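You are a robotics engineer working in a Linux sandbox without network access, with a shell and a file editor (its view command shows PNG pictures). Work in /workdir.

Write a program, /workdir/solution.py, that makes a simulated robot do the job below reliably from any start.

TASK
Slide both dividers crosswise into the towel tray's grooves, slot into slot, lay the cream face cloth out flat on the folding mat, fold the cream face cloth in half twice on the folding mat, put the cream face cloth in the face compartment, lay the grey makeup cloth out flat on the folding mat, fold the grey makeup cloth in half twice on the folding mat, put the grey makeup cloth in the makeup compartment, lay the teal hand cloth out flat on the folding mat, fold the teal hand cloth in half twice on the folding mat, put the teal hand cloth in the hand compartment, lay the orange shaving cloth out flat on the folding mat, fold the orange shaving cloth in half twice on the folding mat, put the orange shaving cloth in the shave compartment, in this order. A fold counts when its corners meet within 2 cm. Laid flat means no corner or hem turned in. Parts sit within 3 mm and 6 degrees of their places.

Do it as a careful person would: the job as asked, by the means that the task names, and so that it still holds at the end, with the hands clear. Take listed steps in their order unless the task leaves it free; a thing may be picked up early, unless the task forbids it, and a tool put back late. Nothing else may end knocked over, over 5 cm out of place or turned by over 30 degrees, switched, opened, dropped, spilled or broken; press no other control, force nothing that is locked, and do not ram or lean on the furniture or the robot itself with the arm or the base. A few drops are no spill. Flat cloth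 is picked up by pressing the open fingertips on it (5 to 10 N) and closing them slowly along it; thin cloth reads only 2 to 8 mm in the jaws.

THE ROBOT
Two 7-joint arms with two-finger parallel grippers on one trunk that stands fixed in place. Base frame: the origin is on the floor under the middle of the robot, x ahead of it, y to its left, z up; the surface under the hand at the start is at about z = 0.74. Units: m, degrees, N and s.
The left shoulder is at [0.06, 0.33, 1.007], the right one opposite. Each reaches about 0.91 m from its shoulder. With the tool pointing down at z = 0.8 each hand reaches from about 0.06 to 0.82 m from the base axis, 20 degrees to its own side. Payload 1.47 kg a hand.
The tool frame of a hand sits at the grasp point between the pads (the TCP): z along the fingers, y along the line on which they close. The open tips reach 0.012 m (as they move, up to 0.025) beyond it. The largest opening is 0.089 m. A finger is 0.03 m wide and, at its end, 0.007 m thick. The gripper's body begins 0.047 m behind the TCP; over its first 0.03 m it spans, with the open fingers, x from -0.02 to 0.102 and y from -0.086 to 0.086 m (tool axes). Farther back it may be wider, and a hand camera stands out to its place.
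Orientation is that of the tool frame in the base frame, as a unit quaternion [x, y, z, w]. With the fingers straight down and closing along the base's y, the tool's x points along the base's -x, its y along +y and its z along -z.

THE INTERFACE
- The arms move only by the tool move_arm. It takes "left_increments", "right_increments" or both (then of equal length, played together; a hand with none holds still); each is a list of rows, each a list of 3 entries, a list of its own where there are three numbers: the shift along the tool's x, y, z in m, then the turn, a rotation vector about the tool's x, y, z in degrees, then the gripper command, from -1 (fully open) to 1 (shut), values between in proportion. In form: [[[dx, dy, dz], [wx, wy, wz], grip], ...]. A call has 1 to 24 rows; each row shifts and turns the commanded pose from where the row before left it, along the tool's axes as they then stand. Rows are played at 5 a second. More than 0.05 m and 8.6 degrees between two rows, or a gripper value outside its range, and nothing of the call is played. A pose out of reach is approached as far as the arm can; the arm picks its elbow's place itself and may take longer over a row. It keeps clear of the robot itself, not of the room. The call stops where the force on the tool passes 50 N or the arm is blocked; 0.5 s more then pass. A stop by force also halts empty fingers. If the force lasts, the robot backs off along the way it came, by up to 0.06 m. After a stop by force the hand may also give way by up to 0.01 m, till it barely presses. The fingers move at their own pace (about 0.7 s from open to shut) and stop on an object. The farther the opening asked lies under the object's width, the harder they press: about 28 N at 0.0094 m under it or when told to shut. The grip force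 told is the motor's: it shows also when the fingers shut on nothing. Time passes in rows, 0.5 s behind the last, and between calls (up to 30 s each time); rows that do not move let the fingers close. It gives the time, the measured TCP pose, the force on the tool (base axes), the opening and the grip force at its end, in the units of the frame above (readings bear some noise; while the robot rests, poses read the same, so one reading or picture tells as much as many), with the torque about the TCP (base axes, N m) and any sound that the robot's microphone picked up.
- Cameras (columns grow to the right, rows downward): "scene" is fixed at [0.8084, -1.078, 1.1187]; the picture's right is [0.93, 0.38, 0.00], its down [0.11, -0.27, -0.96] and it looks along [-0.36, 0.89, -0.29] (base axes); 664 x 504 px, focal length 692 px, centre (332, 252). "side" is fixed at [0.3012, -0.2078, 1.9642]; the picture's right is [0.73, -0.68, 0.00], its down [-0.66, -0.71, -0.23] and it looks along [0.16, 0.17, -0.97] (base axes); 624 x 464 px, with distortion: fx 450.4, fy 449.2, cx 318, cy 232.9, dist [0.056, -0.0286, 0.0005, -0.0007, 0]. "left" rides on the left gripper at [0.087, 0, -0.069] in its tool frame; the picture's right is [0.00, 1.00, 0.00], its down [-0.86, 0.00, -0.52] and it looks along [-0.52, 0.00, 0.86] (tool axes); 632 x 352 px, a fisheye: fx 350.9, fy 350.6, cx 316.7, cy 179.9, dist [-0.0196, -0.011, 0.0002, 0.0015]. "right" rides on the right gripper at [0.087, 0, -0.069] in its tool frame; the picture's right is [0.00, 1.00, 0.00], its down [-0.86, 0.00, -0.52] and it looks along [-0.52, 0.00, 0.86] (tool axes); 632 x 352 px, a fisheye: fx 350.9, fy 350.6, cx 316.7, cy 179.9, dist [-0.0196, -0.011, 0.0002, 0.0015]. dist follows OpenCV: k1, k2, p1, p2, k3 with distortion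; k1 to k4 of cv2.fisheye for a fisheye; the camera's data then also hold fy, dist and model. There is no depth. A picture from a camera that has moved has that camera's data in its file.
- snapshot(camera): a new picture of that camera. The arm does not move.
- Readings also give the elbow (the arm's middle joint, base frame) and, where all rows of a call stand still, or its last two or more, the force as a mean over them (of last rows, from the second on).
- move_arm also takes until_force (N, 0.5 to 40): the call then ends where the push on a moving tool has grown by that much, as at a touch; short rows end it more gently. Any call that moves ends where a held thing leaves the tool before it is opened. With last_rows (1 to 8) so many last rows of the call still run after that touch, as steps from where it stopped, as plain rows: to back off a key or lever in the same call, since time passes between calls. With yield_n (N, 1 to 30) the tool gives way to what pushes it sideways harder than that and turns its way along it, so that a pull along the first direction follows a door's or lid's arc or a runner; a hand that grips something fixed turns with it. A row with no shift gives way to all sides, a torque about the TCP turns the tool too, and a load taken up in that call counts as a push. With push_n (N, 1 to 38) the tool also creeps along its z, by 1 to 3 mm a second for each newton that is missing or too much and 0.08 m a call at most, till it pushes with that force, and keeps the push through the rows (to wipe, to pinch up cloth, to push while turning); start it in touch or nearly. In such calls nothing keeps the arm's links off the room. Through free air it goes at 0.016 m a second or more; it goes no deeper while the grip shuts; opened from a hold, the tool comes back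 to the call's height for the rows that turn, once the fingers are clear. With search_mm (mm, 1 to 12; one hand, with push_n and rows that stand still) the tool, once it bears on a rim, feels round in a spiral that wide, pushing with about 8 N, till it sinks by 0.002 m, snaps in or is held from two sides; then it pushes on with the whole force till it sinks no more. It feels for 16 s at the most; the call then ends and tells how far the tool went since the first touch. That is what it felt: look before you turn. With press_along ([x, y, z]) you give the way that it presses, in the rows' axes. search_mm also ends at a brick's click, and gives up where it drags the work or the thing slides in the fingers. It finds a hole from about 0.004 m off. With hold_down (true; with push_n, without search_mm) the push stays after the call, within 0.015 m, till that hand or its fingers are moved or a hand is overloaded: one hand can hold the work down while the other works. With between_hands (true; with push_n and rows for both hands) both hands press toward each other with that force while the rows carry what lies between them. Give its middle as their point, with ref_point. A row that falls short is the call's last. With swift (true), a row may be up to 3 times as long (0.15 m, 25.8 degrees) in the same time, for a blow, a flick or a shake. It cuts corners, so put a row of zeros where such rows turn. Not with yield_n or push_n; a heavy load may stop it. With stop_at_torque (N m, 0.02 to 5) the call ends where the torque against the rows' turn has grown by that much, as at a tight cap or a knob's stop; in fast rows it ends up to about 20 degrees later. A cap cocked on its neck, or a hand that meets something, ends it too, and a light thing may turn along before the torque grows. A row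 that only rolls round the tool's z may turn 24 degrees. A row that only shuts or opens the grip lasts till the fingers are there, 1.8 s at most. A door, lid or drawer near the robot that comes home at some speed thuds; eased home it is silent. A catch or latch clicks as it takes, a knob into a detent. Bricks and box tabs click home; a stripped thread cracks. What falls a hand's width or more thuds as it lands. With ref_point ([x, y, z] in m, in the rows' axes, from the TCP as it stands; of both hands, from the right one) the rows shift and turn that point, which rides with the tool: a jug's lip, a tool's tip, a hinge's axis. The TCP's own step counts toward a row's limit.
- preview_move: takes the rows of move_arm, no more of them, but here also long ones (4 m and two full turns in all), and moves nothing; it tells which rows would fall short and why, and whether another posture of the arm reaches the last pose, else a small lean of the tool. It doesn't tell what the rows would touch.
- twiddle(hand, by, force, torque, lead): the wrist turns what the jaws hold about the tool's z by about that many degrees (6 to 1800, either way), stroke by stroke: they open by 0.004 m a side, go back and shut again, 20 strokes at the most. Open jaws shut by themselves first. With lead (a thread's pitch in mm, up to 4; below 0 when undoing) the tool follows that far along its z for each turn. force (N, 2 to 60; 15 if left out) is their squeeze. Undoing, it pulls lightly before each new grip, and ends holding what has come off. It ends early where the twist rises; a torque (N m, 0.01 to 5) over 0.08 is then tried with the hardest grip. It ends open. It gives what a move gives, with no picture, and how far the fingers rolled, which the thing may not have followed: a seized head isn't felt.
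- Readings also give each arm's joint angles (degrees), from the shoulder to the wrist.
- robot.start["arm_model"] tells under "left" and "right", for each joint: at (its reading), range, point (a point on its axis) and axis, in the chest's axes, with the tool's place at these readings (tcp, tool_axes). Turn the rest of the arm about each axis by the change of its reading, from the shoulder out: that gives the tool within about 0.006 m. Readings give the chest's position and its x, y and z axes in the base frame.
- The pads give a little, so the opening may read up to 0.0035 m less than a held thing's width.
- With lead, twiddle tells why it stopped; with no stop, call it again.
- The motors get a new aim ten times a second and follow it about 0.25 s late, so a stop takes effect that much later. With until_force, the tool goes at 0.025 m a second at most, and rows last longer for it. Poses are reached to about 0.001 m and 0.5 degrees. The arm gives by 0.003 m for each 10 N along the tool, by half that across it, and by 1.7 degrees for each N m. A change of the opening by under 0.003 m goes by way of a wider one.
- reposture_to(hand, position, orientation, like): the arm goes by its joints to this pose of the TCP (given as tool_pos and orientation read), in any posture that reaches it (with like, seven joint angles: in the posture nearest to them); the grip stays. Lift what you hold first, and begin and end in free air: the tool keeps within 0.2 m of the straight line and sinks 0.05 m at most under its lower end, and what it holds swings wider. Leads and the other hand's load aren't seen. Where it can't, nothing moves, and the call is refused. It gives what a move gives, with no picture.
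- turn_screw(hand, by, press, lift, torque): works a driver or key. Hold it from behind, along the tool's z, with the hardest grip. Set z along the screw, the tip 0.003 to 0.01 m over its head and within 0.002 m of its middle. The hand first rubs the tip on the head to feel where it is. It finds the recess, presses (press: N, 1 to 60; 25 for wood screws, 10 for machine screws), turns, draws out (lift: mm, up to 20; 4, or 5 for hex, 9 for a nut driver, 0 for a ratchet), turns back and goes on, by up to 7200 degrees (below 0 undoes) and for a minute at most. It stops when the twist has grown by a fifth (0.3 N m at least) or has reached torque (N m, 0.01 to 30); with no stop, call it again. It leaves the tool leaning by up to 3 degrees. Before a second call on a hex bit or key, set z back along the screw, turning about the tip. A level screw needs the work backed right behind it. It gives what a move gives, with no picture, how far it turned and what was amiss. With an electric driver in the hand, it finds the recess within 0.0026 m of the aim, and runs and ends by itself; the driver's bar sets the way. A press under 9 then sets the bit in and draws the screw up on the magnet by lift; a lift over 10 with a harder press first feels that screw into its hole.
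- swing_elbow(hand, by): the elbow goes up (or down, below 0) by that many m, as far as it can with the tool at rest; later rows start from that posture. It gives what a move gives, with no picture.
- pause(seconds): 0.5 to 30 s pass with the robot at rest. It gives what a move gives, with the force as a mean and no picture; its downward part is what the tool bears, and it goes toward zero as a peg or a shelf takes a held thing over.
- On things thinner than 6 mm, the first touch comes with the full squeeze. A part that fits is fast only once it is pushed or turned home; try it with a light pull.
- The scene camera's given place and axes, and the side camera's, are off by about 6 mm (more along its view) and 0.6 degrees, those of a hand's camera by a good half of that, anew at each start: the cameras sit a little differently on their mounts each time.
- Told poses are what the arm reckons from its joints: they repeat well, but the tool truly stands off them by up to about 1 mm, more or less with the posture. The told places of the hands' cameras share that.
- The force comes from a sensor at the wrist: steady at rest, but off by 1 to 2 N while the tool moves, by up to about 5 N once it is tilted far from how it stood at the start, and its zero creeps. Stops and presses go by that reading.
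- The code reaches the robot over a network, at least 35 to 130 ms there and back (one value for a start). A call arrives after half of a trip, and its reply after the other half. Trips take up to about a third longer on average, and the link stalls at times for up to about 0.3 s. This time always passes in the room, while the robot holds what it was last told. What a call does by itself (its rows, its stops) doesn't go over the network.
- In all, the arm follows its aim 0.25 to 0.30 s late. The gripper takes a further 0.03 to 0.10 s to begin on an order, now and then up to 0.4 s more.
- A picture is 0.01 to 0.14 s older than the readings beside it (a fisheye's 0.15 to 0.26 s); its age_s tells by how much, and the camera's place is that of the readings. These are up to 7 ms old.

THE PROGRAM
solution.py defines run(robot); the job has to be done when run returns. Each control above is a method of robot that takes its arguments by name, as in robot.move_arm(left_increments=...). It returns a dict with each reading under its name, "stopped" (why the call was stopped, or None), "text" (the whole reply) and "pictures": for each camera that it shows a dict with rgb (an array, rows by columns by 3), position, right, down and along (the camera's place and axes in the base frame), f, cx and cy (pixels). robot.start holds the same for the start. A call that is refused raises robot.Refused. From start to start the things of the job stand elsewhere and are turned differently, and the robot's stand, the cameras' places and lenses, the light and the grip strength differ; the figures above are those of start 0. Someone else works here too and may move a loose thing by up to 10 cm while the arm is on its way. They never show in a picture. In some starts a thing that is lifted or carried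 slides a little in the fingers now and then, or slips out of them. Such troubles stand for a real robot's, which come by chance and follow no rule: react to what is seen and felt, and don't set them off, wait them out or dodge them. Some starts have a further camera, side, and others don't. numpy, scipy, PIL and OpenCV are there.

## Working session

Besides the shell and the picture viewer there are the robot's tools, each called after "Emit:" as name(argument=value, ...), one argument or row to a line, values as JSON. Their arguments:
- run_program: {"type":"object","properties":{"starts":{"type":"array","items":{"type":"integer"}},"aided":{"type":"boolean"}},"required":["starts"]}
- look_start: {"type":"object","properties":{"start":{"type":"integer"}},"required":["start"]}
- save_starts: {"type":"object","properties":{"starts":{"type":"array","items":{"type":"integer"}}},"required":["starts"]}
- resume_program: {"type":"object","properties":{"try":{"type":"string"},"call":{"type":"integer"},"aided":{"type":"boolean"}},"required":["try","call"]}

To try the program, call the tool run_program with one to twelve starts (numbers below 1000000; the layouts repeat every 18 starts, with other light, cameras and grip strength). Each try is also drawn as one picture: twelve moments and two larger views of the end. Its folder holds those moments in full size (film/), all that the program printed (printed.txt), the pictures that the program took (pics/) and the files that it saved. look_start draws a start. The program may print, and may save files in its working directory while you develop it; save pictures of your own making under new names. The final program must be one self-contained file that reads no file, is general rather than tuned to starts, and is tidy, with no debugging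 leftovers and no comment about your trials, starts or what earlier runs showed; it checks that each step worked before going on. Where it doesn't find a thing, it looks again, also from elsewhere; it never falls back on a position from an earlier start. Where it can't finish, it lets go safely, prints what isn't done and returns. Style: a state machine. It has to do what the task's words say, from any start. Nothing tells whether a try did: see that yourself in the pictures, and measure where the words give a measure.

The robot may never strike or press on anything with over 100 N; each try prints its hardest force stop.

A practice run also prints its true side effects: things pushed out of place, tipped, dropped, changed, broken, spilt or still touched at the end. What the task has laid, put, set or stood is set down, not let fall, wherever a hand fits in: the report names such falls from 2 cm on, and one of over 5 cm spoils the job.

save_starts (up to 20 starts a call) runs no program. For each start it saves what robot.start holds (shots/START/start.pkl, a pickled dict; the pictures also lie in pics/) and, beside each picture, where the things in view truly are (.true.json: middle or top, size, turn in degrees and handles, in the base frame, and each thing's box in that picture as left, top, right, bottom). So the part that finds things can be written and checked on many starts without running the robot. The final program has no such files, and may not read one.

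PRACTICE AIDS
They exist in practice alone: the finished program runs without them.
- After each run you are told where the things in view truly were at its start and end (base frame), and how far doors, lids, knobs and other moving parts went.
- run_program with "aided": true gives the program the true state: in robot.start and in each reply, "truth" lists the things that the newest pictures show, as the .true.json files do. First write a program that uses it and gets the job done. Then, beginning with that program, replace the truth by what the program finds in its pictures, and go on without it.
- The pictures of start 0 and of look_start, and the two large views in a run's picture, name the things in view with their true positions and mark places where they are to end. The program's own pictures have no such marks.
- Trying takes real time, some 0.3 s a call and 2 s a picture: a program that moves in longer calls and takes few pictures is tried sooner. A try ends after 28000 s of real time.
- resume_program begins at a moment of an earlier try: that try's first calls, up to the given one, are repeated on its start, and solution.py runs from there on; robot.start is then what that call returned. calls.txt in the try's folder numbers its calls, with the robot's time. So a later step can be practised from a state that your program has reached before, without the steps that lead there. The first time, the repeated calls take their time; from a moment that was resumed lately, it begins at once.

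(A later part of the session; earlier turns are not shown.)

```bash
cd /workdir && cat src/c_vision.py src/d_eyes.py src/e_outline.py
```

```text
# ---------------------------------------------------------------- cameras

class Slab:
    """A level rectangle: its centre, its yaw in degrees, its half sizes and the height of its top."""

    def __init__(self, centre, yaw, half, z):
        self.centre, self.yaw, self.half, self.z = np.array(centre, float), float(yaw), np.array(half, float), z
        self.axes = np.array([direction(yaw), direction(yaw + 90)])

    def at(self, *local):
        return self.centre + np.squeeze(local) @ self.axes

    def local(self, xy):
        return (np.asarray(xy) - self.centre) @ self.axes.T

    def outside(self, xy):
        """How far points lie outside; negative inside."""
        return (np.abs(self.local(xy)) - self.half).max(-1)

    def placed(self, x, y, yaw):
        return Slab((x, y), yaw, self.half, self.z)


class Grid:
    """A level raster: rows run along the yaw's direction and columns to its left."""

    def __init__(self, centre, half, z, cell=0.001, yaw=0.0):
        self.frame, self.cell = Slab(centre, yaw, np.broadcast_to(half, 2), z), cell
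        shape = np.round(2 * self.frame.half / cell).astype(int) + 1
        self.xy = self.frame.at(np.stack(np.indices(shape), -1) * cell - self.frame.half)
        self.points = np.dstack([self.xy, np.full(shape, z)])

    def disc(self, diameter):
        return cv2.getStructuringElement(cv2.MORPH_ELLIPSE, (int(diameter / self.cell) | 1,) * 2)

    def blob(self, mask, thinnest):
        """The largest part of a mask, without holes and without streaks thinner than the given width."""
        parts, count = ndimage.label(cv2.morphologyEx(mask.astype(np.uint8), cv2.MORPH_OPEN, self.disc(thinnest)))
        if count == 0:
            return np.zeros_like(mask)
        core = parts == 1 + np.argmax(np.bincount(parts.ravel())[1:])
        return ndimage.binary_fill_holes(mask & (cv2.dilate(core.astype(np.uint8), self.disc(thinnest)) > 0))

    def snug(self, mask, rgb):
        """The mask with its border moved to where the colour is halfway between those of its two sides."""
        def blur(image):
            return cv2.GaussianBlur(image, (0, 0), 0.004 / self.cell).reshape(image.shape)

        seen, rgb = np.isfinite(rgb[..., 0]), np.nan_to_num(rgb)
        sides = [cv2.erode((side & seen).astype(np.float32), self.disc(0.009))[..., None] for side in (mask, ~mask)]
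        inner, outer = (blur(rgb * side) / (blur(side) + 1e-9) for side in sides)
        border = (sum(sides) == 0) & (np.minimum(*map(blur, sides)) > 0.001)
        return np.where(border[..., 0] & seen, ((rgb - 0.45 * inner - 0.55 * outer) * (inner - outer)).sum(-1) > 0, mask)

    def area(self, mask):
        return mask.sum() * self.cell ** 2

    def outline(self, mask):
        """The border of a mask's largest part: points 1 mm apart, counter-clockwise."""
        contours = cv2.findContours(mask.astype(np.uint8), cv2.RETR_EXTERNAL, cv2.CHAIN_APPROX_NONE)[0]
        columns, rows = max(contours, key=cv2.contourArea)[:, 0].T
        points = ndimage.gaussian_filter1d(self.xy[rows, columns], 1.5, axis=0, mode="wrap")
        if cv2.contourArea(points.astype(np.float32), True) < 0:
            points = points[::-1]
        points = np.vstack([points, points[:1]])
        way = np.r_[0, np.cumsum(np.linalg.norm(np.diff(points, axis=0), axis=1))]
        return np.column_stack([np.interp(np.arange(0, way[-1], 0.001), way, c) for c in points.T])


class View:
    """A picture of a hand camera, with the table's colour and a correction of the camera's seat on its mount."""

    def __init__(self, picture, white, mount):
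        self.picture = picture
        self.focal = np.array([picture["f"], picture["fy"]])
        self.centre = np.array([picture["cx"], picture["cy"]])
        self.told = Rotation.from_matrix(np.column_stack([picture[k] for k in ("right", "down", "along")]))
        self.seat(mount)
        self.rgb = ((picture["rgb"] + 4.0) / (white + 4.0)).astype(np.float32)

    def seat(self, mount):
        self.place = self.picture["position"] + self.told.apply(mount[:3])
        self.axes = (self.told * Rotation.from_rotvec(mount[3:])).as_matrix()

    def hide(self, points):
        """Blanks what lies behind the convex body of these points."""
        if ((points - self.place) @ self.axes[:, 2]).max() > 0:
            mask = np.zeros(self.rgb.shape[:2], np.uint8)
            cv2.fillConvexPoly(mask, cv2.convexHull(self.pixels(points).round().astype(np.int32)), 1)
            self.rgb[mask > 0] = np.nan

    def bend(self, angle):
        return angle * np.polyval(np.r_[self.picture["dist"][::-1], 1], angle ** 2)

    def pixels(self, points):
        local = (np.asarray(points) - self.place) @ self.axes
        radius = np.hypot(local[..., 0], local[..., 1]) + 1e-12
        angle = np.minimum(np.arctan2(radius, local[..., 2]), 1.4)
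        return local[..., :2] * (self.bend(angle) / radius)[..., None] * self.focal + self.centre

    def rays(self, pixels):
        flat = (np.asarray(pixels) - self.centre) / self.focal
        bent = np.linalg.norm(flat, axis=-1) + 1e-12
        angle = bent
        for _ in range(8):
            angle = angle + bent - self.bend(angle)
        return np.concatenate([flat * (np.sin(angle) / bent)[..., None], np.cos(angle)[..., None]], -1) @ self.axes.T

    def on_plane(self, pixels, z):
        rays = self.rays(pixels)
        return self.place[:2] + rays[..., :2] * ((z - self.place[2]) / rays[..., 2])[..., None]

    def sample(self, points):
        """Colours relative to the table's at an array (rows, columns, 3) of points; NaN where unseen."""
        where = self.pixels(points).astype(np.float32)
        return cv2.remap(self.rgb, where[..., 0], where[..., 1], cv2.INTER_LINEAR, borderValue=(np.nan,) * 3)


def composite(views, grid):
    """The grid's colours, each from the nearest camera that sees it."""
    samples = np.array([view.sample(grid.points) for view in views])
    far = np.array([np.linalg.norm(grid.xy - view.place[:2], axis=-1) for view in views]) + 9 * np.isnan(samples[..., 0])
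    return np.take_along_axis(samples, far.argmin(0)[None, ..., None], 0)[0]


def tones(rgb):
    """Log brightness, red over green, and yellow over blue less the yellowing of shadows."""
    r, g, b = np.moveaxis(np.log(rgb), -1, 0)
    brightness = (r + g + b) / 3
    return np.stack([brightness, r - g, (r + g) / 2 - b + 0.1 * brightness], -1)


def shows(rgb, *names):
    """Where the colours are nearest to one of the named surfaces."""
    misfit = (((tones(rgb)[..., None, :] - np.float32(list(TONES.values()))) * np.float32([0.05, 1.5, 1])) ** 2).sum(-1)
    return np.isin(misfit.argmin(-1), [list(TONES).index(name) for name in names]) & np.isfinite(rgb[..., 0])


def peak(values):
    """The index of each row's maximum, between whole numbers."""
    index = np.nan_to_num(values[:, 1:-1], nan=-np.inf).argmax(1) + 1
    a, b, c = (values[np.arange(len(values)), index + k] for k in (-1, 0, 1))
    return index + np.clip(np.nan_to_num(0.5 * (a - c) / (a - 2 * b + c - 1e-12)), -1, 1)


def border_pixels(view, slab, name, reach):
    """Where the borders of the mat or the tray show in a view: (axis, sign, height, pixels) for each side."""
    sides, across = [], np.arange(-reach - 0.005, reach + 0.005, 0.0005)
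    for axis, sign in ((0, 1), (0, -1), (1, 1), (1, -1)):
        z = TABLE_Z if sign * slab.local(view.place[:2])[axis] > slab.half[axis] else slab.z
        out = sign * slab.axes[axis]
        feet = slab.centre + out * slab.half[axis] + np.outer(
            np.linspace(-0.92, 0.92, 30) * slab.half[1 - axis], slab.axes[1 - axis])
        rgb = np.mean([view.sample(lifted(feet[:, None] + across[:, None] * out + shift * left_of(out), z))
                       for shift in (-0.003, -0.001, 0.001, 0.003)], 0)
        contrast = rgb @ ((-1, 0, 1) if name == "tray" else (0, 0, 1))
        index = 10 + peak(ndimage.gaussian_filter1d(contrast, 1.5, axis=1, order=1)[:, 10:-10])
        rows, whole = np.arange(len(feet)), index.round().astype(int)
        inner, outer = (rows, whole - 7), (rows, whole + 7)
        good = shows(rgb[inner], *SURFACES[name]) & (contrast[outer] > contrast[inner] + 0.12)
        good &= shows(rgb[outer], "table", "cream") | (shows(rgb[outer], "mat") & (name != "mat"))
        points = feet + np.outer(across[0] + 0.0005 * index, out)
        sides.append((axis, sign, z, view.pixels(lifted(points[good], z))))
    return sides


def border_misfit(view, slab, sides):
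    return np.concatenate([sign * slab.local(view.on_plane(pixels, z))[:, axis] - slab.half[axis]
                           for axis, sign, z, pixels in sides])


def fit_slab(slab, name, views):
    """Moves a slab onto its borders in the views; returns the misfit of its worst side, and the slab."""
    for reach in (0.02, 0.008):
        borders = [(view, border_pixels(view, slab, name, reach)) for view in views]
        side_of = np.concatenate([np.full(len(side[3]), k) for _, sides in borders for k, side in enumerate(sides)])
        seen = np.flatnonzero(np.bincount(side_of, minlength=4) >= 4)
        if len(seen) < 3:
            return np.inf, slab
        fit = optimize.least_squares(
            lambda x: np.concatenate([border_misfit(view, slab.placed(*x), sides) for view, sides in borders]),
            np.r_[slab.centre, slab.yaw], loss="soft_l1", f_scale=0.001, x_scale=[0.001, 0.001, 0.2], ftol=1e-4)
        slab = slab.placed(*fit.x)
    return max(np.median(np.abs(fit.fun[side_of == k])) for k in seen), slab


def likeliest(grid, evidence, half):
    """The centre and yaw of the rectangle that covers the most evidence."""
    stencil, best = Grid((0, 0), 0.3, 0, grid.cell), []
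    for yaw in range(-90, 90, 3):
        inside = Slab((0, 0), yaw, half, 0).outside(stencil.xy) < 0
        score = cv2.filter2D(evidence.astype(np.float32), -1, (inside / inside.sum()).astype(np.float32),
                             borderType=cv2.BORDER_CONSTANT)
        best.append((score.max(), yaw, grid.xy.reshape(-1, 2)[score.argmax()]))
    _, yaw, centre = max(best)
    return centre, yaw


def gripper_parts(width):
    """Convex bodies, in the tool frame, around the pads, the knuckles and, last, the rest of the hand."""
    def body(*sections):
        return np.array([(x, y, z) for xs, ys, z in sections for x in xs for y in ys])

    tip, half = tip_reach(width) + 0.002, width / 2
    waist = ((-0.017, 0.017), (half - 0.002, half + 0.017), tip - 0.042)
    pad = body(((-0.013, 0.013), (half - 0.002, half + 0.009), tip), waist)
    knuckle = body(waist, ((-0.020, 0.020), (half - 0.008, half + 0.025), tip - 0.055))
    palm = body(*[((-0.05, 0.11), (-0.08, 0.08), z) for z in (-0.04, -0.35)])
    return pad, pad * [1, -1, 1], knuckle, knuckle * [1, -1, 1], palm


def table_grid(z):
    return Grid((0.55, 0.0), (0.5, 0.95), z, 0.005)


class Eyes:
    """Takes pictures with the hand cameras and keeps the places of the mat and the tray up to date."""

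    def __init__(self, robot, hands):
        self.robot, self.hands = robot, hands
        self.white, self.mount = {}, {hand: np.zeros(6) for hand in HANDS}
        self.slabs, self.table = {}, None

    def snap(self, hand):
        picture = self.robot.snapshot(camera=hand)["pictures"][hand]
        if hand not in self.white:
            colours = picture["rgb"].reshape(-1, 3)
            self.white[hand] = np.median(colours[colours.min(1) >= np.percentile(colours.min(1), 80)], 0)
        view = View(picture, self.white[hand], self.mount[hand])
        view.hand = hand
        for owner in HANDS:
            for part in gripper_parts(self.hands.width(owner))[:-1 if owner == hand else None]:
                view.hide(self.hands.rotation(owner).apply(part) + self.hands.reading[owner + "_tool_pos"])
        return view

    def look(self, *cameras, **poses):
        """Brings the hands to the poses and returns a view for each of the cameras."""
        self.hands.travel(**poses)
        return [self.snap(hand) for hand in cameras]

    def update(self, name, views, afresh=False):
        """Measures the mat or the tray, near its last place or else anywhere; tells whether it was found."""
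        fits = [] if afresh else [fit_slab(self.slabs[name], name, views)]
        if afresh or fits[0][0] > 0.003:
            half, z = SLABS[name]
            grid = table_grid(z)
            rgb = composite(views, grid)
            centre, yaw = likeliest(grid, shows(rgb, *SURFACES[name]) - 0.5 * shows(rgb, "table", "divider"), half)
            fits += [fit_slab(Slab(centre, wrap(yaw + turn, 180), half, z), name, views) for turn in (0, 90)]
        misfit, slab = min(fits, key=lambda fit: fit[0])
        found = misfit < (0.007 if self.mount["right"].any() else 0.016)
        if found:
            self.slabs[name] = slab
        return found

    def calibrate(self, views):
        """Finds how the cameras sit on the hands, so that all views agree on the mat and the tray."""
        def apply(x):
            self.mount = {"left": x[:6], "right": x[6:12]}
            self.slabs = {name: slab.placed(*p) for (name, slab), p in zip(self.slabs.items(), x[12:].reshape(2, 3))}
            for view in views:
                view.seat(self.mount[view.hand])

        def misfit(x):
            apply(x)
            return np.concatenate([border_misfit(view, self.slabs[name], sides) for view, name, sides in borders]
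                                  + [x[:12] * np.tile(np.repeat([0.3, 0.17], 3), 2)])

        x = np.concatenate([self.mount[hand] for hand in HANDS] + [np.r_[s.centre, s.yaw] for s in self.slabs.values()])
        for reach in (0.012, 0.004):
            borders = [(view, name, border_pixels(view, slab, name, reach))
                       for view in views for name, slab in self.slabs.items()]
            x = optimize.least_squares(misfit, x, loss="soft_l1", f_scale=0.0005, ftol=1e-4,
                                       x_scale=np.r_[np.full(12, 0.001), [0.001, 0.001, 0.2] * 2]).x
            apply(x)

    def mark_table(self):
        """Marks the work area round the mat; it begins where the mat or the tray does, whichever is nearer."""
        mat, tray = self.slabs["mat"], self.slabs["tray"]
        ahead = direction(wrap(mat.yaw, 90))
        near = min(s.centre @ ahead - np.abs(s.axes @ ahead) @ s.half for s in (mat, tray)) - 0.002
        self.table = Slab(mat.centre + ahead * (near + 0.3 - mat.centre @ ahead), heading(ahead), (0.3, 0.7), TABLE_Z)

    def spot_dividers(self, views):
        """The rough centre and yaw of the dividers that stand outside the tray."""
        grid = table_grid(0.772)
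        rgb = composite(views, grid)
        free = (self.slabs["tray"].outside(grid.xy) > 0.005) & (self.table.outside(grid.xy) < 0)
        return likeliest(grid, shows(rgb, "divider", "tray", "cream") & (tones(rgb)[..., 0] < -0.8) & free, (0.17, 0.03))

    def silhouette(self, colour, views, grid):
        """Where every view that sees the spot shows the cloth of this colour, and where no view sees."""
        samples = [cv2.GaussianBlur(view.sample(grid.points), (3, 3), 0) for view in views]
        unseen = np.all([np.isnan(rgb[..., 0]) for rgb in samples], 0) | (self.table.outside(grid.xy) > 0)
        mask = np.all([grid.snug(shows(rgb, colour), rgb) | np.isnan(rgb[..., 0]) for rgb in samples], 0) & ~unseen
        return grid.blob(mask, 0.013), unseen

    def cloth(self, colour, views, centre, half=0.3, z=MAT_Z + 0.002):
        """The outline of a cloth near a place, or None."""
        grid = Grid(centre, half, z, half / 240)
        mask, unseen = self.silhouette(colour, views, grid)
        if grid.area(mask) < 0.004:
            return None
        cut = grid.xy[unseen & (cv2.dilate(mask.astype(np.uint8), grid.disc(0.006)) > 0)]
        return Outline(grid.outline(mask), grid.area(mask), grid.xy[mask].mean(0), cut)


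def top_hem(view, corner, along, outward, z, first):
    """A point and the direction of the innermost straight step down in brightness that runs toward a corner, or None."""
    way, across, slopes = np.arange(first, first + 0.036, 0.001), np.arange(-0.036, 0.014, 0.0005), np.linspace(-0.3, 0.3, 25)
    offsets = across + slopes[:, None, None] * (way - way.mean())[:, None]
    points = corner + way[:, None, None] * along + offsets[..., None] * outward
    rgb = view.sample(lifted(points.reshape(-1, len(across), 2), z)).reshape(*offsets.shape, 3)
    light = np.log(rgb @ np.median(np.nan_to_num(rgb[:, :, 0], nan=1), (0, 1)) ** 3).mean(1)
    fine, coarse = (ndimage.gaussian_filter1d(light, width, order=1) for width in (1.5, 6))
    steps = np.nan_to_num(np.minimum(coarse - fine, -fine))
    found = np.flatnonzero((steps.max(0) > 0.018) & (steps.max(0) == ndimage.maximum_filter1d(steps.max(0), 9)))
    if not len(found):
        return None
    return corner + way.mean() * along + across[found[0]] * outward, along + slopes[steps[:, found[0]].argmax()] * outward


def top_corner(view, corner, ways, z):
    """The corner of a folded cloth's top layer, near that of its outline, from which the hems run two ways; or None."""
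    for first in (0.02, 0.005):
        hems = [top_hem(view, corner, along, -inward, z, first) for along, inward in (ways, ways[::-1])]
        if None in hems:
            return None
        corner = meeting(*hems[0], *hems[1])
    return corner


def find_divider(view, length, centre, allowed):
    """The top edge of the standing divider of this length, seen from above, or None."""
    grid = Grid(centre, 0.25, DIVIDER_Z)
    brightness, red, yellow = np.moveaxis(np.nan_to_num(tones(cv2.GaussianBlur(view.sample(grid.points), (3, 3), 0))), -1, 0)
    ridge = cv2.morphologyEx(red - 0.45 * yellow, cv2.MORPH_TOPHAT, grid.disc(0.017))
    points = grid.xy[(ridge > 0.09) & (brightness < -0.6) & (red > 0.13) & (red < 0.42) & allowed(grid.xy)]
    best = 0.25, None
    for _ in range(3):
        if len(points) < 300:
            break
        offsets = np.round((points[::3] - centre) @ direction(np.arange(0, 180, 0.5)) / 0.002).astype(int) + 200
        votes = ndimage.uniform_filter1d(np.array([np.bincount(o, minlength=401) for o in offsets.T], float), 3)
        angle, offset = np.unravel_index(votes.argmax(), votes.shape)
        across = np.abs((points - centre) @ direction(angle / 2) - (offset - 200) * 0.002)
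        line, points = points[across < 0.005], points[across > 0.015]
        middle = line.mean(0)
        along = np.linalg.eigh(np.cov(line.T))[1][:, 1]
        way = np.arange(-0.25, 0.25, 0.0005)
        profile = tones(view.sample(lifted(middle + np.outer(way, along), DIVIDER_Z)[None]))[0, :, 0]
        step = np.nan_to_num(np.roll(profile, -5) - np.roll(profile, 5))
        span = int(round(length / 0.0005))
        ends = np.minimum(-ndimage.minimum_filter1d(step, 9)[:-span], ndimage.maximum_filter1d(step, 9)[span:])
        first = 12 + ends[12:-12].argmax()
        filled = np.histogram((line - middle) @ along, 30, (way[first], way[first] + length))[0] > 5
        if filled.mean() > 0.55 and ends[first] > best[0]:
            slope = ndimage.gaussian_filter1d(np.exp(profile), 1.5, order=1)
            found = peak(np.array([-slope[first - 12:first + 13], slope[first + span - 12:first + span + 13]])) - 12
            middle = middle + along * (way[first] + length / 2 + 0.0005 * found.mean())
            best = ends[first], Slab(middle, heading(along), (length / 2, 0.0025), DIVIDER_Z)
    return best[1]


def read_labels(view, tray):
    """Which quarter of the tray bears which word, as signs along the tray's axes."""
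    def pattern(ink):
        strokes = (np.diff(1 * (ink > 0.5)) > 0).sum(1)
        rows, columns = np.nonzero((ink > 0.5) & (ndimage.median_filter(strokes, 5) >= 0.3 * strokes.max())[:, None])
        if len(rows) < 20:
            raise Trouble("the tray's labels can't be read")
        crop = cv2.resize(ink[rows.min():rows.max() + 1, columns.min():columns.max() + 1], (96, 16),
                          interpolation=cv2.INTER_AREA)
        crop = cv2.GaussianBlur(crop, (0, 0), 1.5)
        return unit((crop - crop.mean()).ravel()), np.log((np.ptp(columns) + 1) / (np.ptp(rows) + 1))

    words = [pattern(cv2.putText(np.zeros((120, 500), np.uint8), word.upper(), (20, 80), cv2.FONT_HERSHEY_TRIPLEX,
                                 2, 1, 3).astype(np.float32)) for word in COMPARTMENTS.values()]
    quarters, inks = [np.array(q) for q in ((1, 1), (1, -1), (-1, 1), (-1, -1))], []
    for quarter in quarters:
        red = view.sample(Grid(tray.at(quarter * (tray.half / 2 - 0.002)), 0.07, FLOOR_Z, yaw=tray.yaw).points)[..., 0]
        red = np.nan_to_num(red, nan=np.nanmedian(red))[::-1, ::-1].copy()
        ink = 1 - red / cv2.morphologyEx(red, cv2.MORPH_CLOSE, np.ones((11, 11)))
        inks.append(np.clip(ink / np.percentile(ink, 99), 0, 1))
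    best = None
    for turn in range(4):
        scores = np.array([[seen @ word - 0.5 * abs(shape - word_shape) for word, word_shape in words]
                           for seen, shape in (pattern(np.rot90(ink, turn)) for ink in inks)])
        order = optimize.linear_sum_assignment(-scores.T)[1]
        total = scores[order, range(4)].sum()
        if best is None or total > best[0]:
            best = total, order
    return {word: quarters[i] for word, i in zip(COMPARTMENTS.values(), best[1])}


class Corner:
    """A pointed place of an outline: its tip, the directions of its two legs, and how much it looks like a hem's corner."""

    def __init__(self, points, index):
        def leg(sign):
            run = points[(index + sign * np.arange(4, 120)) % len(points)]
            way = unit(run[20:26].mean(0) - run[:6].mean(0))
            stray = np.abs((run - run[:26].mean(0)) @ left_of(way)) > 0.0015 + 0.08 * 0.001 * np.arange(len(run))
            return run[:26].mean(0), way, 0.001 * (4 + np.r_[stray, True].argmax())

        (a, self.back, self.back_length), (b, self.on, self.on_length) = leg(-1), leg(1)
        self.index, self.inward = index, unit(self.back + self.on)
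        self.angle = (heading(self.back) - heading(self.on)) % 360
        sharp = meeting(a, self.back, b, self.on)
        blunt = distance(sharp, points[index])
        self.tip = sharp if blunt < 0.006 else points[index]
        self.merit = (np.exp(-((self.angle - 88) / 26) ** 2) / (1 + (blunt / 0.006) ** 2)
                      * np.sqrt(min(self.back_length, 0.08) * min(self.on_length, 0.08)) / 0.08)


class Outline:
    """The outline of a cloth as seen from above; cut holds the points where it runs out of sight."""

    def __init__(self, points, area, centre, cut):
        self.points, self.area, self.centre, self.cut = points, area, centre, cut

    def corners(self):
        ahead, behind = np.roll(self.points, -14, 0) - self.points, self.points - np.roll(self.points, 14, 0)
        turn = wrap(np.degrees(np.arctan2(*ahead.T[::-1]) - np.arctan2(*behind.T[::-1])))
        tips = np.flatnonzero((turn > 32) & (turn == ndimage.maximum_filter1d(turn, 31, mode="wrap")))
        return [Corner(self.points, i) for i in tips
                if not len(self.cut) or np.linalg.norm(self.cut - self.points[i], axis=1).min() > 0.008]

    def farthest(self, way):
        return self.points[(self.points @ way).argmax()]

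    def border(self, place, way):
        """Where the line through a place leaves the outline in a direction."""
        return self.points[((self.points - place) @ way - 3 * np.abs((self.points - place) @ left_of(way))).argmax()]

    def tips(self, yaw):
        """The corners of the layers that stick out at the near left of a folded cloth."""
        near = self.points[np.linalg.norm(self.points - self.farthest(direction(yaw + 135)), axis=1) < 0.04]
        return [near[(near @ direction(yaw + turn)).argmax()] for turn in (110, 135, 160)]

    def stretch(self, first, last):
        return self.points[np.arange(first, first + (last - first) % len(self.points) + 1) % len(self.points)]

    def quadrangle(self):
        """The corners, counter-clockwise, of the four lines that fit the outline best, and its farthest stray from them."""
        centre, size, yaw = cv2.minAreaRect(self.points.astype(np.float32))
        local = Slab(centre, yaw, size, 0).local(self.points)
        tips = [int((local @ signs).argmax()) for signs in ((1, 1), (-1, 1), (-1, -1), (1, -1))]
        normals, offsets, stray = [], [], 0.0
        for first, last in zip(tips, np.roll(tips, -1)):
            side = self.stretch(first, last)
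            if len(side) < 40:
                return self.points[tips], np.inf
            normals.append(np.linalg.eigh(np.cov(side[8:-8].T))[1][:, 0])
            offsets.append(side[8:-8].mean(0) @ normals[-1])
            stray = max(stray, np.abs(side @ normals[-1] - offsets[-1]).max())
        corners = np.array([np.linalg.lstsq([normals[k - 1], normals[k]], [offsets[k - 1], offsets[k]])[0]
                            for k in range(4)])
        return corners, max(stray, *(np.linalg.norm(self.points - c, axis=1).min() for c in corners))
```

```bash
cd /workdir && cat src/dev.py src/q.py src/x1.py src/x2.py src/x3.py; cat st.py; cat lib.py; cat ed.py; cat tr.sh seq.sh tx.sh; ls
```

```text
import time, os, pickle, re
START = int(re.findall(r'start(\d+)', os.getcwd())[-1]) if 'start' in os.getcwd() else 0
class Spy:
    def __init__(s, robot):
        s.r = robot; s.start = robot.start; s.Refused = robot.Refused; s.log = [('start', {}, robot.start)]; s.t0 = time.time()
        s.f = open('trace.txt', 'w'); s.T = {}; s.note(robot.start); s.now = robot.start.get('time', 0)
        if 'arm_model' not in s.start:
            s.start = dict(s.start); s.start.update(robot.pause(seconds=0.5)); s.start['arm_model'] = pickle.load(open('/workdir/shots/0/start.pkl', 'rb'))['arm_model']
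    def note(s, r):
        for t in r.get('truth') or []: s.T[t['name']] = t
    def truth(s, name):
        for k, t in s.T.items():
            if name in k: return t
    def say(s, *a):
        print(*a, file=s.f, flush=True)
    def __getattr__(s, name):
        def f(**kw):
            t = time.time()
            try: r = getattr(s.r, name)(**kw)
            except s.r.Refused as e:
                s.say('REFUSED', name, e); raise
            s.log.append((name, kw, r)); s.note(r); s.now = r.get('time', s.now)
            hs = [h for h in ('left', 'right') if h + '_increments' in kw or kw.get('hand') == h]
            ex = {k: v for k, v in r.items() if not k.startswith(('left_', 'right_', 'chest')) and k not in ('stopped', 'text', 'time', 'truth', 'pictures', 'taken') and 'joints allow' not in k}
            s.say(f"#{len(s.log)-1} {name[:4]} t={s.now} w={time.time()-t:.0f}", *[f"{k[:1] if 'incr' in k else k}={len(v) if 'incr' in k else v}" for k, v in kw.items() if k not in ('position','orientation','like')],
                  *[f"{h[0].upper()}{r[h+'_tool_pos']} F{r[h+'_force']} w{r[h+'_grip_width']} g{r[h+'_finger_force']}".replace(', ', ',') for h in hs if h+'_tool_pos' in r], (r.get('stopped') or '')[:90], ex or '')
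            return r
        return f
    def dump(s):
        pickle.dump(s.log, open('log.pkl', 'wb')); print('wall', round(time.time() - s.t0), 'began', time.strftime('%H:%M:%S', time.gmtime(s.t0)))
def save_eyes(E):
    pickle.dump(dict(white=E.white,mount=E.mount,slabs={k:(s.centre,s.yaw,s.half,s.z) for k,s in E.slabs.items()}),open('eyes.pkl','wb'))
np.set_printoptions(precision=4,suppress=True,linewidth=200,legacy='1.25')
import traceback
DATA=[]
class Dev(Job):
    SNAP=('held','scoop','free','f1','f2','laid'); LIMIT=900; LOOPS=4
    def true(s):
        S=s.robot
        t=S.truth(s.item) if s.todo else None
        if not t: return ''
        if s.item in DIVIDERS:
            tr=S.truth('face compartment'); return f"{((np.array(t['centre'])-tr['top']-[.0905,-.0855,.0225])*1e3).round(1)} yaw{t['yaw']} tilt{t['tilt']} trayyaw{tr['yaw']}"
        c=np.array(t['own_corners']); m=np.array(S.truth('folding mat')['top']); d=np.sort([distance(c[i],c[j]) for i in range(4) for j in range(i)])
        return f"{((c-m)*1e3).round().astype(int).tolist()} open{t['lies_open']} top{round((t['top_z']-.743)*1e3)} d{(d*1e3).round().astype(int).tolist()}".replace(', ',',')
    def rec(s,tag,*a):
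        t=s.robot.truth(s.item) if s.todo else None
        if t and 'own_corners' in t:
            DATA.append(dict(item=s.item,tag=tag,a=a,call=len(s.robot.log)-1,t=s.robot.now,c=np.array(t['own_corners'])-s.robot.truth('folding mat')['top'],top=t['top_z']-.743,open=t['lies_open'],T=dict(T),seen=None if s.corners is None else s.mat.local(s.corners),mid=t['centre'],comp=s.robot.truth(COMPARTMENTS[s.item]+' comp')['top']))
            pickle.dump(DATA,open('data.pkl','wb'))
    def note(s,*a):
        s.rec(*a)
        s.robot.say('   .',*[round(x,4) if isinstance(x,float) else x for x in a],'|',s.true() if a[0] not in ('rect','edge','box','inside','held','free','f1','f2','laid','hang','scoop','pinch') else '')
        if s.SNAP and a[0] in s.SNAP: s.robot.snapshot(camera='right' if a[0]!='hang' else 'scene')
    def tune(s): pass
    def step(s,state):
        S=s.robot; item=s.todo[0] if s.todo else ''
        if state is State.FIND_CLOTH and not s.tries(state): s.tune()
        if S.now>s.LIMIT or os.path.exists('/workdir/STOP'): raise Trouble('dev limit')
        if item in COMPARTMENTS and max(s.tries(State.DRAW_OUT),s.tries(State.SPREAD)-3,s.tries(State.FOLD_ONCE)+2)>s.LOOPS and state is State.INSPECT: raise Trouble('dev loops')
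        if item in DIVIDERS and s.tries(state)>4: raise Trouble('dev loops')
        n=super().step(state)
        keep=s.todo; s.todo=[item] if item else []; s.rec(state.name,n.name); S.say(f'@{len(S.log)-1} t={S.now:.0f}',item,state.name,'->',n.name,s.true()); s.todo=keep
        if state is State.SURVEY:
            save_eyes(s.eyes); t=S.truth('folding mat')
            if t and len(s.eyes.slabs)>1: S.say('   . cal',*[(((s.eyes.slabs[n].centre-t['top'][:2]-o)*1e3).round(1),round(s.eyes.slabs[n].yaw,2)) for n,o in (('mat',0),('tray',[.065,-.39]))])
        return n
def run(robot):
    cv2.setNumThreads(1)
    S = Spy(robot)
    try: Exp(S).run()
    except Exception: S.say(traceback.format_exc()); print('CRASH',traceback.format_exc()[-400:])
    finally: S.dump()
def restore(s,run):
    d=pickle.load(open(f'/workdir/runs/{run}/eyes.pkl','rb')); E=s.eyes; E.white,E.mount=d['white'],d['mount']; E.slabs={k:Slab(*v) for k,v in d['slabs'].items()}; E.mark_table()
    s.quarters={'face':np.array([-1,1]),'makeup':np.array([-1,-1]),'hand':np.array([1,1]),'shave':np.array([1,-1])}
class Exp(Dev):
    LIMIT=300
    def __init__(s,r): super().__init__(r); s.todo=s.todo[:3]
class Exp(Dev):
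    SNAP=('scoop','held','laid')
    def true(s):
        c=np.array(s.robot.truth('cream')['own_corners'])*1e3
        return str([(c[i]-c[3]).round().astype(int).tolist() for i in (2,1,0)])
    def run(s):
        restore(s,'018_start3010'); s.todo=['cream']; H=s.hands
        for kind,depth,lean in (('s',.055,0),('s',.055,25),('s',.055,25),('m',.062,0),('m',.062,0)):
            s.measure_on_mat(); s.rectangle(); s.note(kind,depth,lean)
            fl,nl,nr,fr=s.corners; ahead=unit(fl+fr-nl-nr)
            edge,inw,az=((nr+fr)/2,left_of(ahead),heading(ahead)) if kind=='s' else (nl+.055*unit(nr-nl),ahead,heading(ahead)+90)
            s.scoop({'right':(edge,az)},inw,depth,.012); held=H.at['right']
            to=direction(90*round(heading(inw)/90)); az=90*round(az/90); place=s.mat.at(-.04,.03)-.02*to
            H.carry(*[dict(right=shifted(held,w*inw,z),step=.025) for w,z in ((.014,.036),(.06,.09),(.06,.17))],dict(right=pose(place+.135*to,MAT_Z+.17,az,0)))
            s.note('hang')
            H.carry(*[dict(right=pose(place+w*to,MAT_Z+z,az,0,lean*to),step=.02) for w,z in ((.135,.11),(.045,.05),(.01,.03),(0,.024))]); s.note('held')
            s.let_go(['right'],-to,.04 if kind=='s' else .055,0); s.note('laid')
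VAR=dict(f1_deep=(.020,.023),f1_slack=(0,.003),st_deep=(.058,.063))
class Exp(Dev):
    LIMIT=900; SNAP=(); LOOPS=4
    def tune(s):
        k=(START%6)*4+list(COMPARTMENTS).index(s.item); r=np.random.default_rng(5)
        for n,v in VAR.items(): T[n]=v[r.permutation(24)[k]%len(v)]
        T['lim']=.024; T['lim2']=.03
        if s.item=='orange': T['lim2']=0
    def inspect(s):
        n=super().inspect()
        if T['lim2']==0 and s.tries(State.CHECK_STOWED) and n is State.FOLD_ONCE: raise Trouble('dev end')
        return n
from lib import *
import sys
def trials(pat):
    out=[]
    for d in sorted(glob.glob(f'/workdir/runs/{pat}*/data.pkl')):
        D=pickle.load(open(d,'rb')); cur=None
        for e in D:
            if e['tag']=='INSPECT' and e['a'][0]=='FOLD_ONCE':
                c=e['c']; idx=[int((c[:,:2]@s).argmax()) for s in ((1,1),(-1,1),(-1,-1),(1,-1))]
                cur=dict(run=d.split('/')[-2],item=e['item'],idx=idx,T=e['T'],S={}); out.append(cur); st='flat'
            elif e['tag'] in('INSPECT','FIND_CLOTH','RECOVER'):
                if cur is not None and cur['item']==e['item']: cur['end']=e['tag']
                cur=None
            if cur is not None:
                tag=e['tag']
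                while tag in cur['S']: tag+='+'
                cur['S'][tag]=dict(e,c=e['c'][cur['idx']]*1e3)
    return out
def spread(c,n=2): return max(np.linalg.norm((c[i]-c[j])[:n]) for i in range(4) for j in range(i))
def f(v): return '('+','.join(f'{x:.0f}' for x in v)+')'
def rel(c): return ''.join(f(np.r_[(c[i]-c[1])[:2]]) for i in (0,3,2))+f'={spread(c):.0f}/{spread(c,3):.0f}'
if __name__=='__main__':
    tr=trials(sys.argv[1]); keys=[k for k in tr[0]['T'] if len({t['T'][k] for t in tr})>1]; vals={k:sorted({t['T'][k] for t in tr}) for k in keys}; print(vals)
    for t in tr:
        S=t['S']; o=[t['run'][9:],t['item'][:2],''.join(str(vals[k].index(t['T'][k])) for k in keys)]
        if 'FOLD_ONCE' in S: c=S['FOLD_ONCE']['c']; o+=['1:'+f(c[0]-c[1])+f(c[3]-c[2])]
        for n in sys.argv[2:] or ('FOLD_AGAIN','laid','STOW'):
            if n in S: o+=[n[:1]+':'+rel(S[n]['c'])+f"h{S[n]['top']*1e3:.0f}"]
        print(*o,t.get('end',''))
import glob,pickle,json
exec(''.join(open(f).read() for f in sorted(glob.glob('/workdir/src/[a-z]_*.py'))))
from mont import mont
def truth(s):
    T={}
    for f in glob.glob(f'/workdir/shots/{s%18}/pics/*.true.json'):
        for t in json.load(open(f))['things']: T[t['name']]=t
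    return T
def load(r): return pickle.load(open(f'/workdir/runs/{r}/log.pkl','rb'))
def u8(a): return np.nan_to_num(a).clip(0,255).astype(np.uint8)[...,::-1].copy()
np.set_printoptions(precision=3,suppress=True,linewidth=200)
class Replay:
    """Eyes on a logged run"""
    def __init__(s,run):
        s.L=load(run); s.start=s.L[0][2]; s.H=Hands(s); s.E=Eyes(s,s.H)
        try: d=pickle.load(open(f'/workdir/runs/{run}/eyes.pkl','rb')); s.E.white,s.E.mount=d['white'],d['mount']; s.E.slabs={k:Slab(*v) for k,v in d['slabs'].items()}
        except FileNotFoundError: pass
    def snapshot(s,camera): return s.L[s.i][2]
    def view(s,i):
        s.i=i; s.H.reading=[r for n,k,r in s.L[:i+1] if 'left_tool_pos' in r][-1]
        return s.E.snap(list(s.L[i][2]['pictures'])[0])
    def truth(s,i,name):
        for n,k,r in s.L[i::-1]:
            for t in r.get('truth') or []:
                if name in t['name']: return t
def show(rgb): return u8(rgb*170)
PAL=np.array([[200,200,200],[90,60,40],[40,120,160],[170,240,250],[140,120,120],[130,140,20],[20,90,230],[20,70,90],[0,0,120],[255,0,255],[0,255,0]],np.uint8)
def lab(rgb):
    o=np.zeros(rgb.shape,np.uint8)
    for i,n in enumerate(TONES): o[shows(rgb,n)]=PAL[i]
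    return o
def cache(*tags,f='cache.pkl'):
    out=[]
    for o in pickle.load(open('/workdir/'+f,'rb')):
        if o['tag'] in tags:
            vs=[]
            for d in o['views']: v=View.__new__(View); v.__dict__=d; vs.append(v)
            out.append(dict(o,views=vs))
    return out
def sub(f,a,b):
    p='/workdir/src/'+f; s=open(p).read()
    assert s.count(a)==1,(s.count(a),a[:60]); open(p,'w').write(s.replace(a,b))
def between(f,a,z,b):
    p='/workdir/src/'+f; s=open(p).read()
    assert s.count(a)==1,(s.count(a),a[:60]); i=s.index(a); j=s.index(z,i+1) if z else len(s); open(p,'w').write(s[:i]+b+s[j:])
#!/bin/sh
for d in /workdir/runs/$1*; do echo "== ${d##*/}"; grep -E "^@|^   \.|stopped|reach|REFUSED|Error" $d/trace.txt | grep -E "${2:-.}" | grep -v "as much as was asked" | sed 's/array//g; s/  */ /g; s/ trayyaw-90.0//' | cut -c1-${3:-230}; done
#!/bin/sh
for d in /workdir/runs/$1*; do echo "== ${d##*/}: $(grep -E '^@' $d/trace.txt | awk '{if($3!=p){printf " |%s", $3; p=$3}; n=split($4,a,"_"); s=substr(a[1],1,n>1?1:3) (n>1?substr(a[2],1,1):""); printf " %s%s", s, (s=="REC"||s=="RD")?$1:""}')"; grep -E "Error|REFUSED" $d/trace.txt | cut -c1-200; done
#!/bin/sh
# tx.sh RUNDIR from to
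awk -v a=$2 -v b=$3 '/^[#@]/{n=substr($1,2)+0} n>=a&&n<=b' /workdir/runs/$1/trace.txt | grep -v " snap " | sed "s/array//g; s/  */ /g; s/{'stopped in.*//; s/ w=[0-9]*//; s/ g[0-9.]*//g" | cut -c1-${4:-330}
b.sh
cache.pkl
counter
cv.py
ed.py
f1v.py
inhand.py
insp.py
last.py
lay.py
lib.py
lint.py
load.txt
mk.py
mont.py
pics
pics.py
runs
seq.sh
shots
solution.py
src
src_034
st.py
start0
t1.py
t10.py
t11.py
t12.py
t13.py
t14.py
t15.py
t2.py
t3.py
t4.py
t5.py
t6.py
t7.py
t8.py
t9.py
tr.sh
tt.py
tx.sh
v
```

```bash
cd /workdir && ./seq.sh 036; for d in runs/036*; do echo $d; grep -n "out of reach" $d/trace.txt | head -3 | cut -c1-520; done
```

```text
== 036_start3130:  |short SUR SUR TD ID SD |long TD ID SD |cream CM FC DO OU INS SPR INS FO FA
RecursionError: maximum recursion depth exceeded
== 036_start3131:  |short SUR TD ID SD |long TD ID SD |cream CM CM FC DO OU INS SPR INS FO FA STO CS |grey CM FC DO OU INS SPR INS SPR INS FO UNF OU INS SPR REC@192 OU INS SPR INS SPR INS FO FA STO CS |teal CM FC DO OU INS SPR INS FO FA
RecursionError: maximum recursion depth exceeded
== 036_start3132:  |short SUR TD ID SD |long TD ID SD |cream CM CM FC DO OU INS SPR INS FO FA STO CS |grey CM FC DO OU INS SPR INS FO FA STO CS |teal CM FC DO OU INS SPR INS FO FA STO CS |orange CM FC DO OU INS SPR INS FO FA STO CS UNF OU INS SPR INS SPR INS DO REC@354 INS DO OU INS SPR REC@377 INS SPR
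== 036_start3133:  |short SUR SUR TD ID SD |long TD ID SD |cream CM FC DO OU INS SPR INS FO FA
RecursionError: maximum recursion depth exceeded
== 036_start3134:  |short SUR TD ID SD |long TD ID SD |cream CM FC DO OU INS SPR INS FO FA STO CS |grey CM FC DO OU INS SPR INS FO FA STO CS |teal CM FC DO OU INS SPR INS FO UNF OU INS DO OU INS DO OU INS SPR INS SPR INS SPR INS FO FA STO CS |orange CM FC DO OU INS SPR INS FO FA STO CS UNF OU INS SPR INS SPR INS DO OU
== 036_start3135:  |short SUR TD ID SD |long TD ID SD |cream CM FC DO OU INS SPR INS SPR INS FO FA STO CS |grey CM FC DO OU INS SPR INS FO FA STO CS |teal CM FC DO OU INS SPR INS FO FA STO CS |orange CM FC DO OU INS SPR INS FO FA STO CS UNF OU INS SPR
runs/036_start3130
172:#123 move t=237.3 w=3 l=12 r=12 swift=True L[0.4359,0.5188,1.0421] F[-0.2,0.0,-0.1] w0.0887 g0.1 R[0.3227,0.133,0.8865] F[0.3,0.4,0.7] w0.0636 g0.0  {'right hand out of reach, approached as far as the arm can': 'row 8 (row 8: joint 1 at its end (1 is at the shoulder); short by 0.049 m and 3.0 degrees)'}
173:#124 move t=238.1 w=1 l=4 r=4 swift=True L[0.436,0.5197,1.042] F[0.0,-0.1,0.0] w0.0887 g0.1 R[0.3224,0.1341,0.8856] F[-0.1,0.3,1.1] w0.0636 g0.1  {'right hand out of reach, approached as far as the arm can': 'row 1 (row 1: joint 1 at its end (1 is at the shoulder); short by 0.066 m and 3.0 degrees)'}
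174:#125 move t=238.9 w=1 l=4 r=4 swift=True L[0.4371,0.5191,1.0422] F[-0.3,0.1,0.1] w0.0887 g0.0 R[0.3232,0.1334,0.8845] F[0.2,0.5,0.6] w0.0636 g0.0  {'right hand out of reach, approached as far as the arm can': 'row 1 (row 1: joint 1 at its end (1 is at the shoulder); short by 0.046 m and 2.0 degrees)'}
runs/036_start3131
457:#296 move t=646.6 w=3 l=12 r=12 swift=True L[0.3845,0.5714,1.0425] F[0.0,-0.3,0.7] w0.0888 g0.0 R[0.2907,0.1396,0.901] F[0.3,-0.5,0.7] w0.0715 g0.0  {'right hand out of reach, approached as far as the arm can': 'row 7 (row 7: joint 1 at its end (1 is at the shoulder); short by 0.027 m and 2.0 degrees)'}
458:#297 move t=647.9 w=1 l=6 r=6 swift=True L[0.3846,0.5714,1.0425] F[0.0,-0.3,0.9] w0.0888 g0.1 R[0.2906,0.1396,0.901] F[0.3,-0.5,0.6] w0.0685 g0.0  {'right hand out of reach, approached as far as the arm can': 'row 1 (row 1: joint 1 at its end (1 is at the shoulder); short by 0.049 m and 3.0 degrees)'}
459:#298 move t=648.8 w=1 l=6 r=6 swift=True L[0.3853,0.5707,1.0425] F[0.0,-0.4,1.0] w0.0888 g0.1 R[0.2907,0.1396,0.901] F[0.3,-0.5,0.6] w0.0685 g0.0  {'right hand out of reach, approached as far as the arm can': 'row 1 (row 1: joint 1 at its end (1 is at the shoulder); short by 0.049 m and 3.0 degrees)'}
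runs/036_start3132
262:#176 move t=355.8 w=3 l=12 r=12 swift=True L[0.4349,0.4691,1.042] F[-0.5,0.2,0.2] w0.0888 g0.1 R[0.3114,0.1228,0.8633] F[-0.2,0.1,0.2] w0.0644 g0.1  {'right hand out of reach, approached as far as the arm can': 'row 9 (row 9: joint 1 at its end (1 is at the shoulder); short by 0.027 m and 0.0 degrees)'}
263:#177 move t=356.6 w=1 l=3 r=3 swift=True L[0.4361,0.4681,1.042] F[0.0,0.1,0.3] w0.0888 g0.1 R[0.3108,0.1228,0.8565] F[-0.2,0.5,0.3] w0.0644 g0.0  {'right hand out of reach, approached as far as the arm can': 'row 1 (row 1: joint 1 at its end (1 is at the shoulder); short by 0.052 m and 0.0 degrees)'}
264:#178 move t=357.4 w=1 l=3 r=3 swift=True L[0.4353,0.4688,1.042] F[-0.4,0.3,0.2] w0.0888 g0.0 R[0.3137,0.1227,0.8462] F[-0.1,-0.2,0.2] w0.0644 g0.0  {'right hand out of reach, approached as far as the arm can': 'row 1 (row 1: joint 1 at its end (1 is at the shoulder); short by 0.033 m and 0.0 degrees)'}
runs/036_start3133
178:#129 move t=251.2 w=3 l=12 r=12 swift=True L[0.3872,0.5182,1.0423] F[0.0,-0.3,-0.5] w0.0884 g0.1 R[0.2825,0.1286,0.8897] F[0.4,-0.1,0.1] w0.0645 g0.1  {'right hand out of reach, approached as far as the arm can': 'row 8 (row 8: joint 1 at its end (1 is at the shoulder); short by 0.062 m and 4.0 degrees)'}
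179:#130 move t=252.1 w=1 l=5 r=5 swift=True L[0.3872,0.5185,1.0421] F[0.0,-0.2,-0.2] w0.0884 g0.0 R[0.2825,0.1299,0.8882] F[0.3,-0.2,-0.1] w0.0645 g0.0  {'right hand out of reach, approached as far as the arm can': 'row 1 (row 1: joint 1 at its end (1 is at the shoulder); short by 0.037 m and 2.0 degrees)'}
180:#131 move t=252.9 w=1 l=5 r=5 swift=True L[0.3872,0.5184,1.042] F[0.5,-0.3,-0.3] w0.0884 g0.2 R[0.2822,0.13,0.8884] F[0.5,0.1,-0.2] w0.0645 g0.1  {'right hand out of reach, approached as far as the arm can': 'row 1 (row 1: joint 1 at its end (1 is at the shoulder); short by 0.039 m and 2.0 degrees)'}
runs/036_start3134
252:#168 move t=357.4 w=4 l=12 r=12 swift=True L[0.4338,0.4696,1.0417] F[-0.2,-0.2,0.0] w0.0888 g0.1 R[0.3199,0.1243,0.8699] F[0.1,0.0,-0.3] w0.0683 g0.2  {'right hand out of reach, approached as far as the arm can': 'row 8 (row 8: joint 1 at its end (1 is at the shoulder); short by 0.004 m and 0.0 degrees)'}
253:#169 move t=358.2 w=1 l=4 r=4 swift=True L[0.4348,0.4709,1.0428] F[-0.1,0.3,0.1] w0.0888 g0.0 R[0.3207,0.1248,0.8645] F[0.1,0.1,-0.2] w0.0683 g0.1  {'right hand out of reach, approached as far as the arm can': 'row 1 (row 1: joint 1 at its end (1 is at the shoulder); short by 0.029 m and 0.0 degrees)'}
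254:#170 move t=359.0 w=1 l=3 r=3 swift=True L[0.4337,0.4706,1.0417] F[-0.4,0.0,-0.1] w0.0888 g0.0 R[0.3208,0.1245,0.8583] F[0.3,-0.2,-0.2] w0.0683 g0.1  {'right hand out of reach, approached as far as the arm can': 'row 1 (row 1: joint 1 at its end (1 is at the shoulder); short by 0.056 m and 1.0 degrees)'}
runs/036_start3135
```

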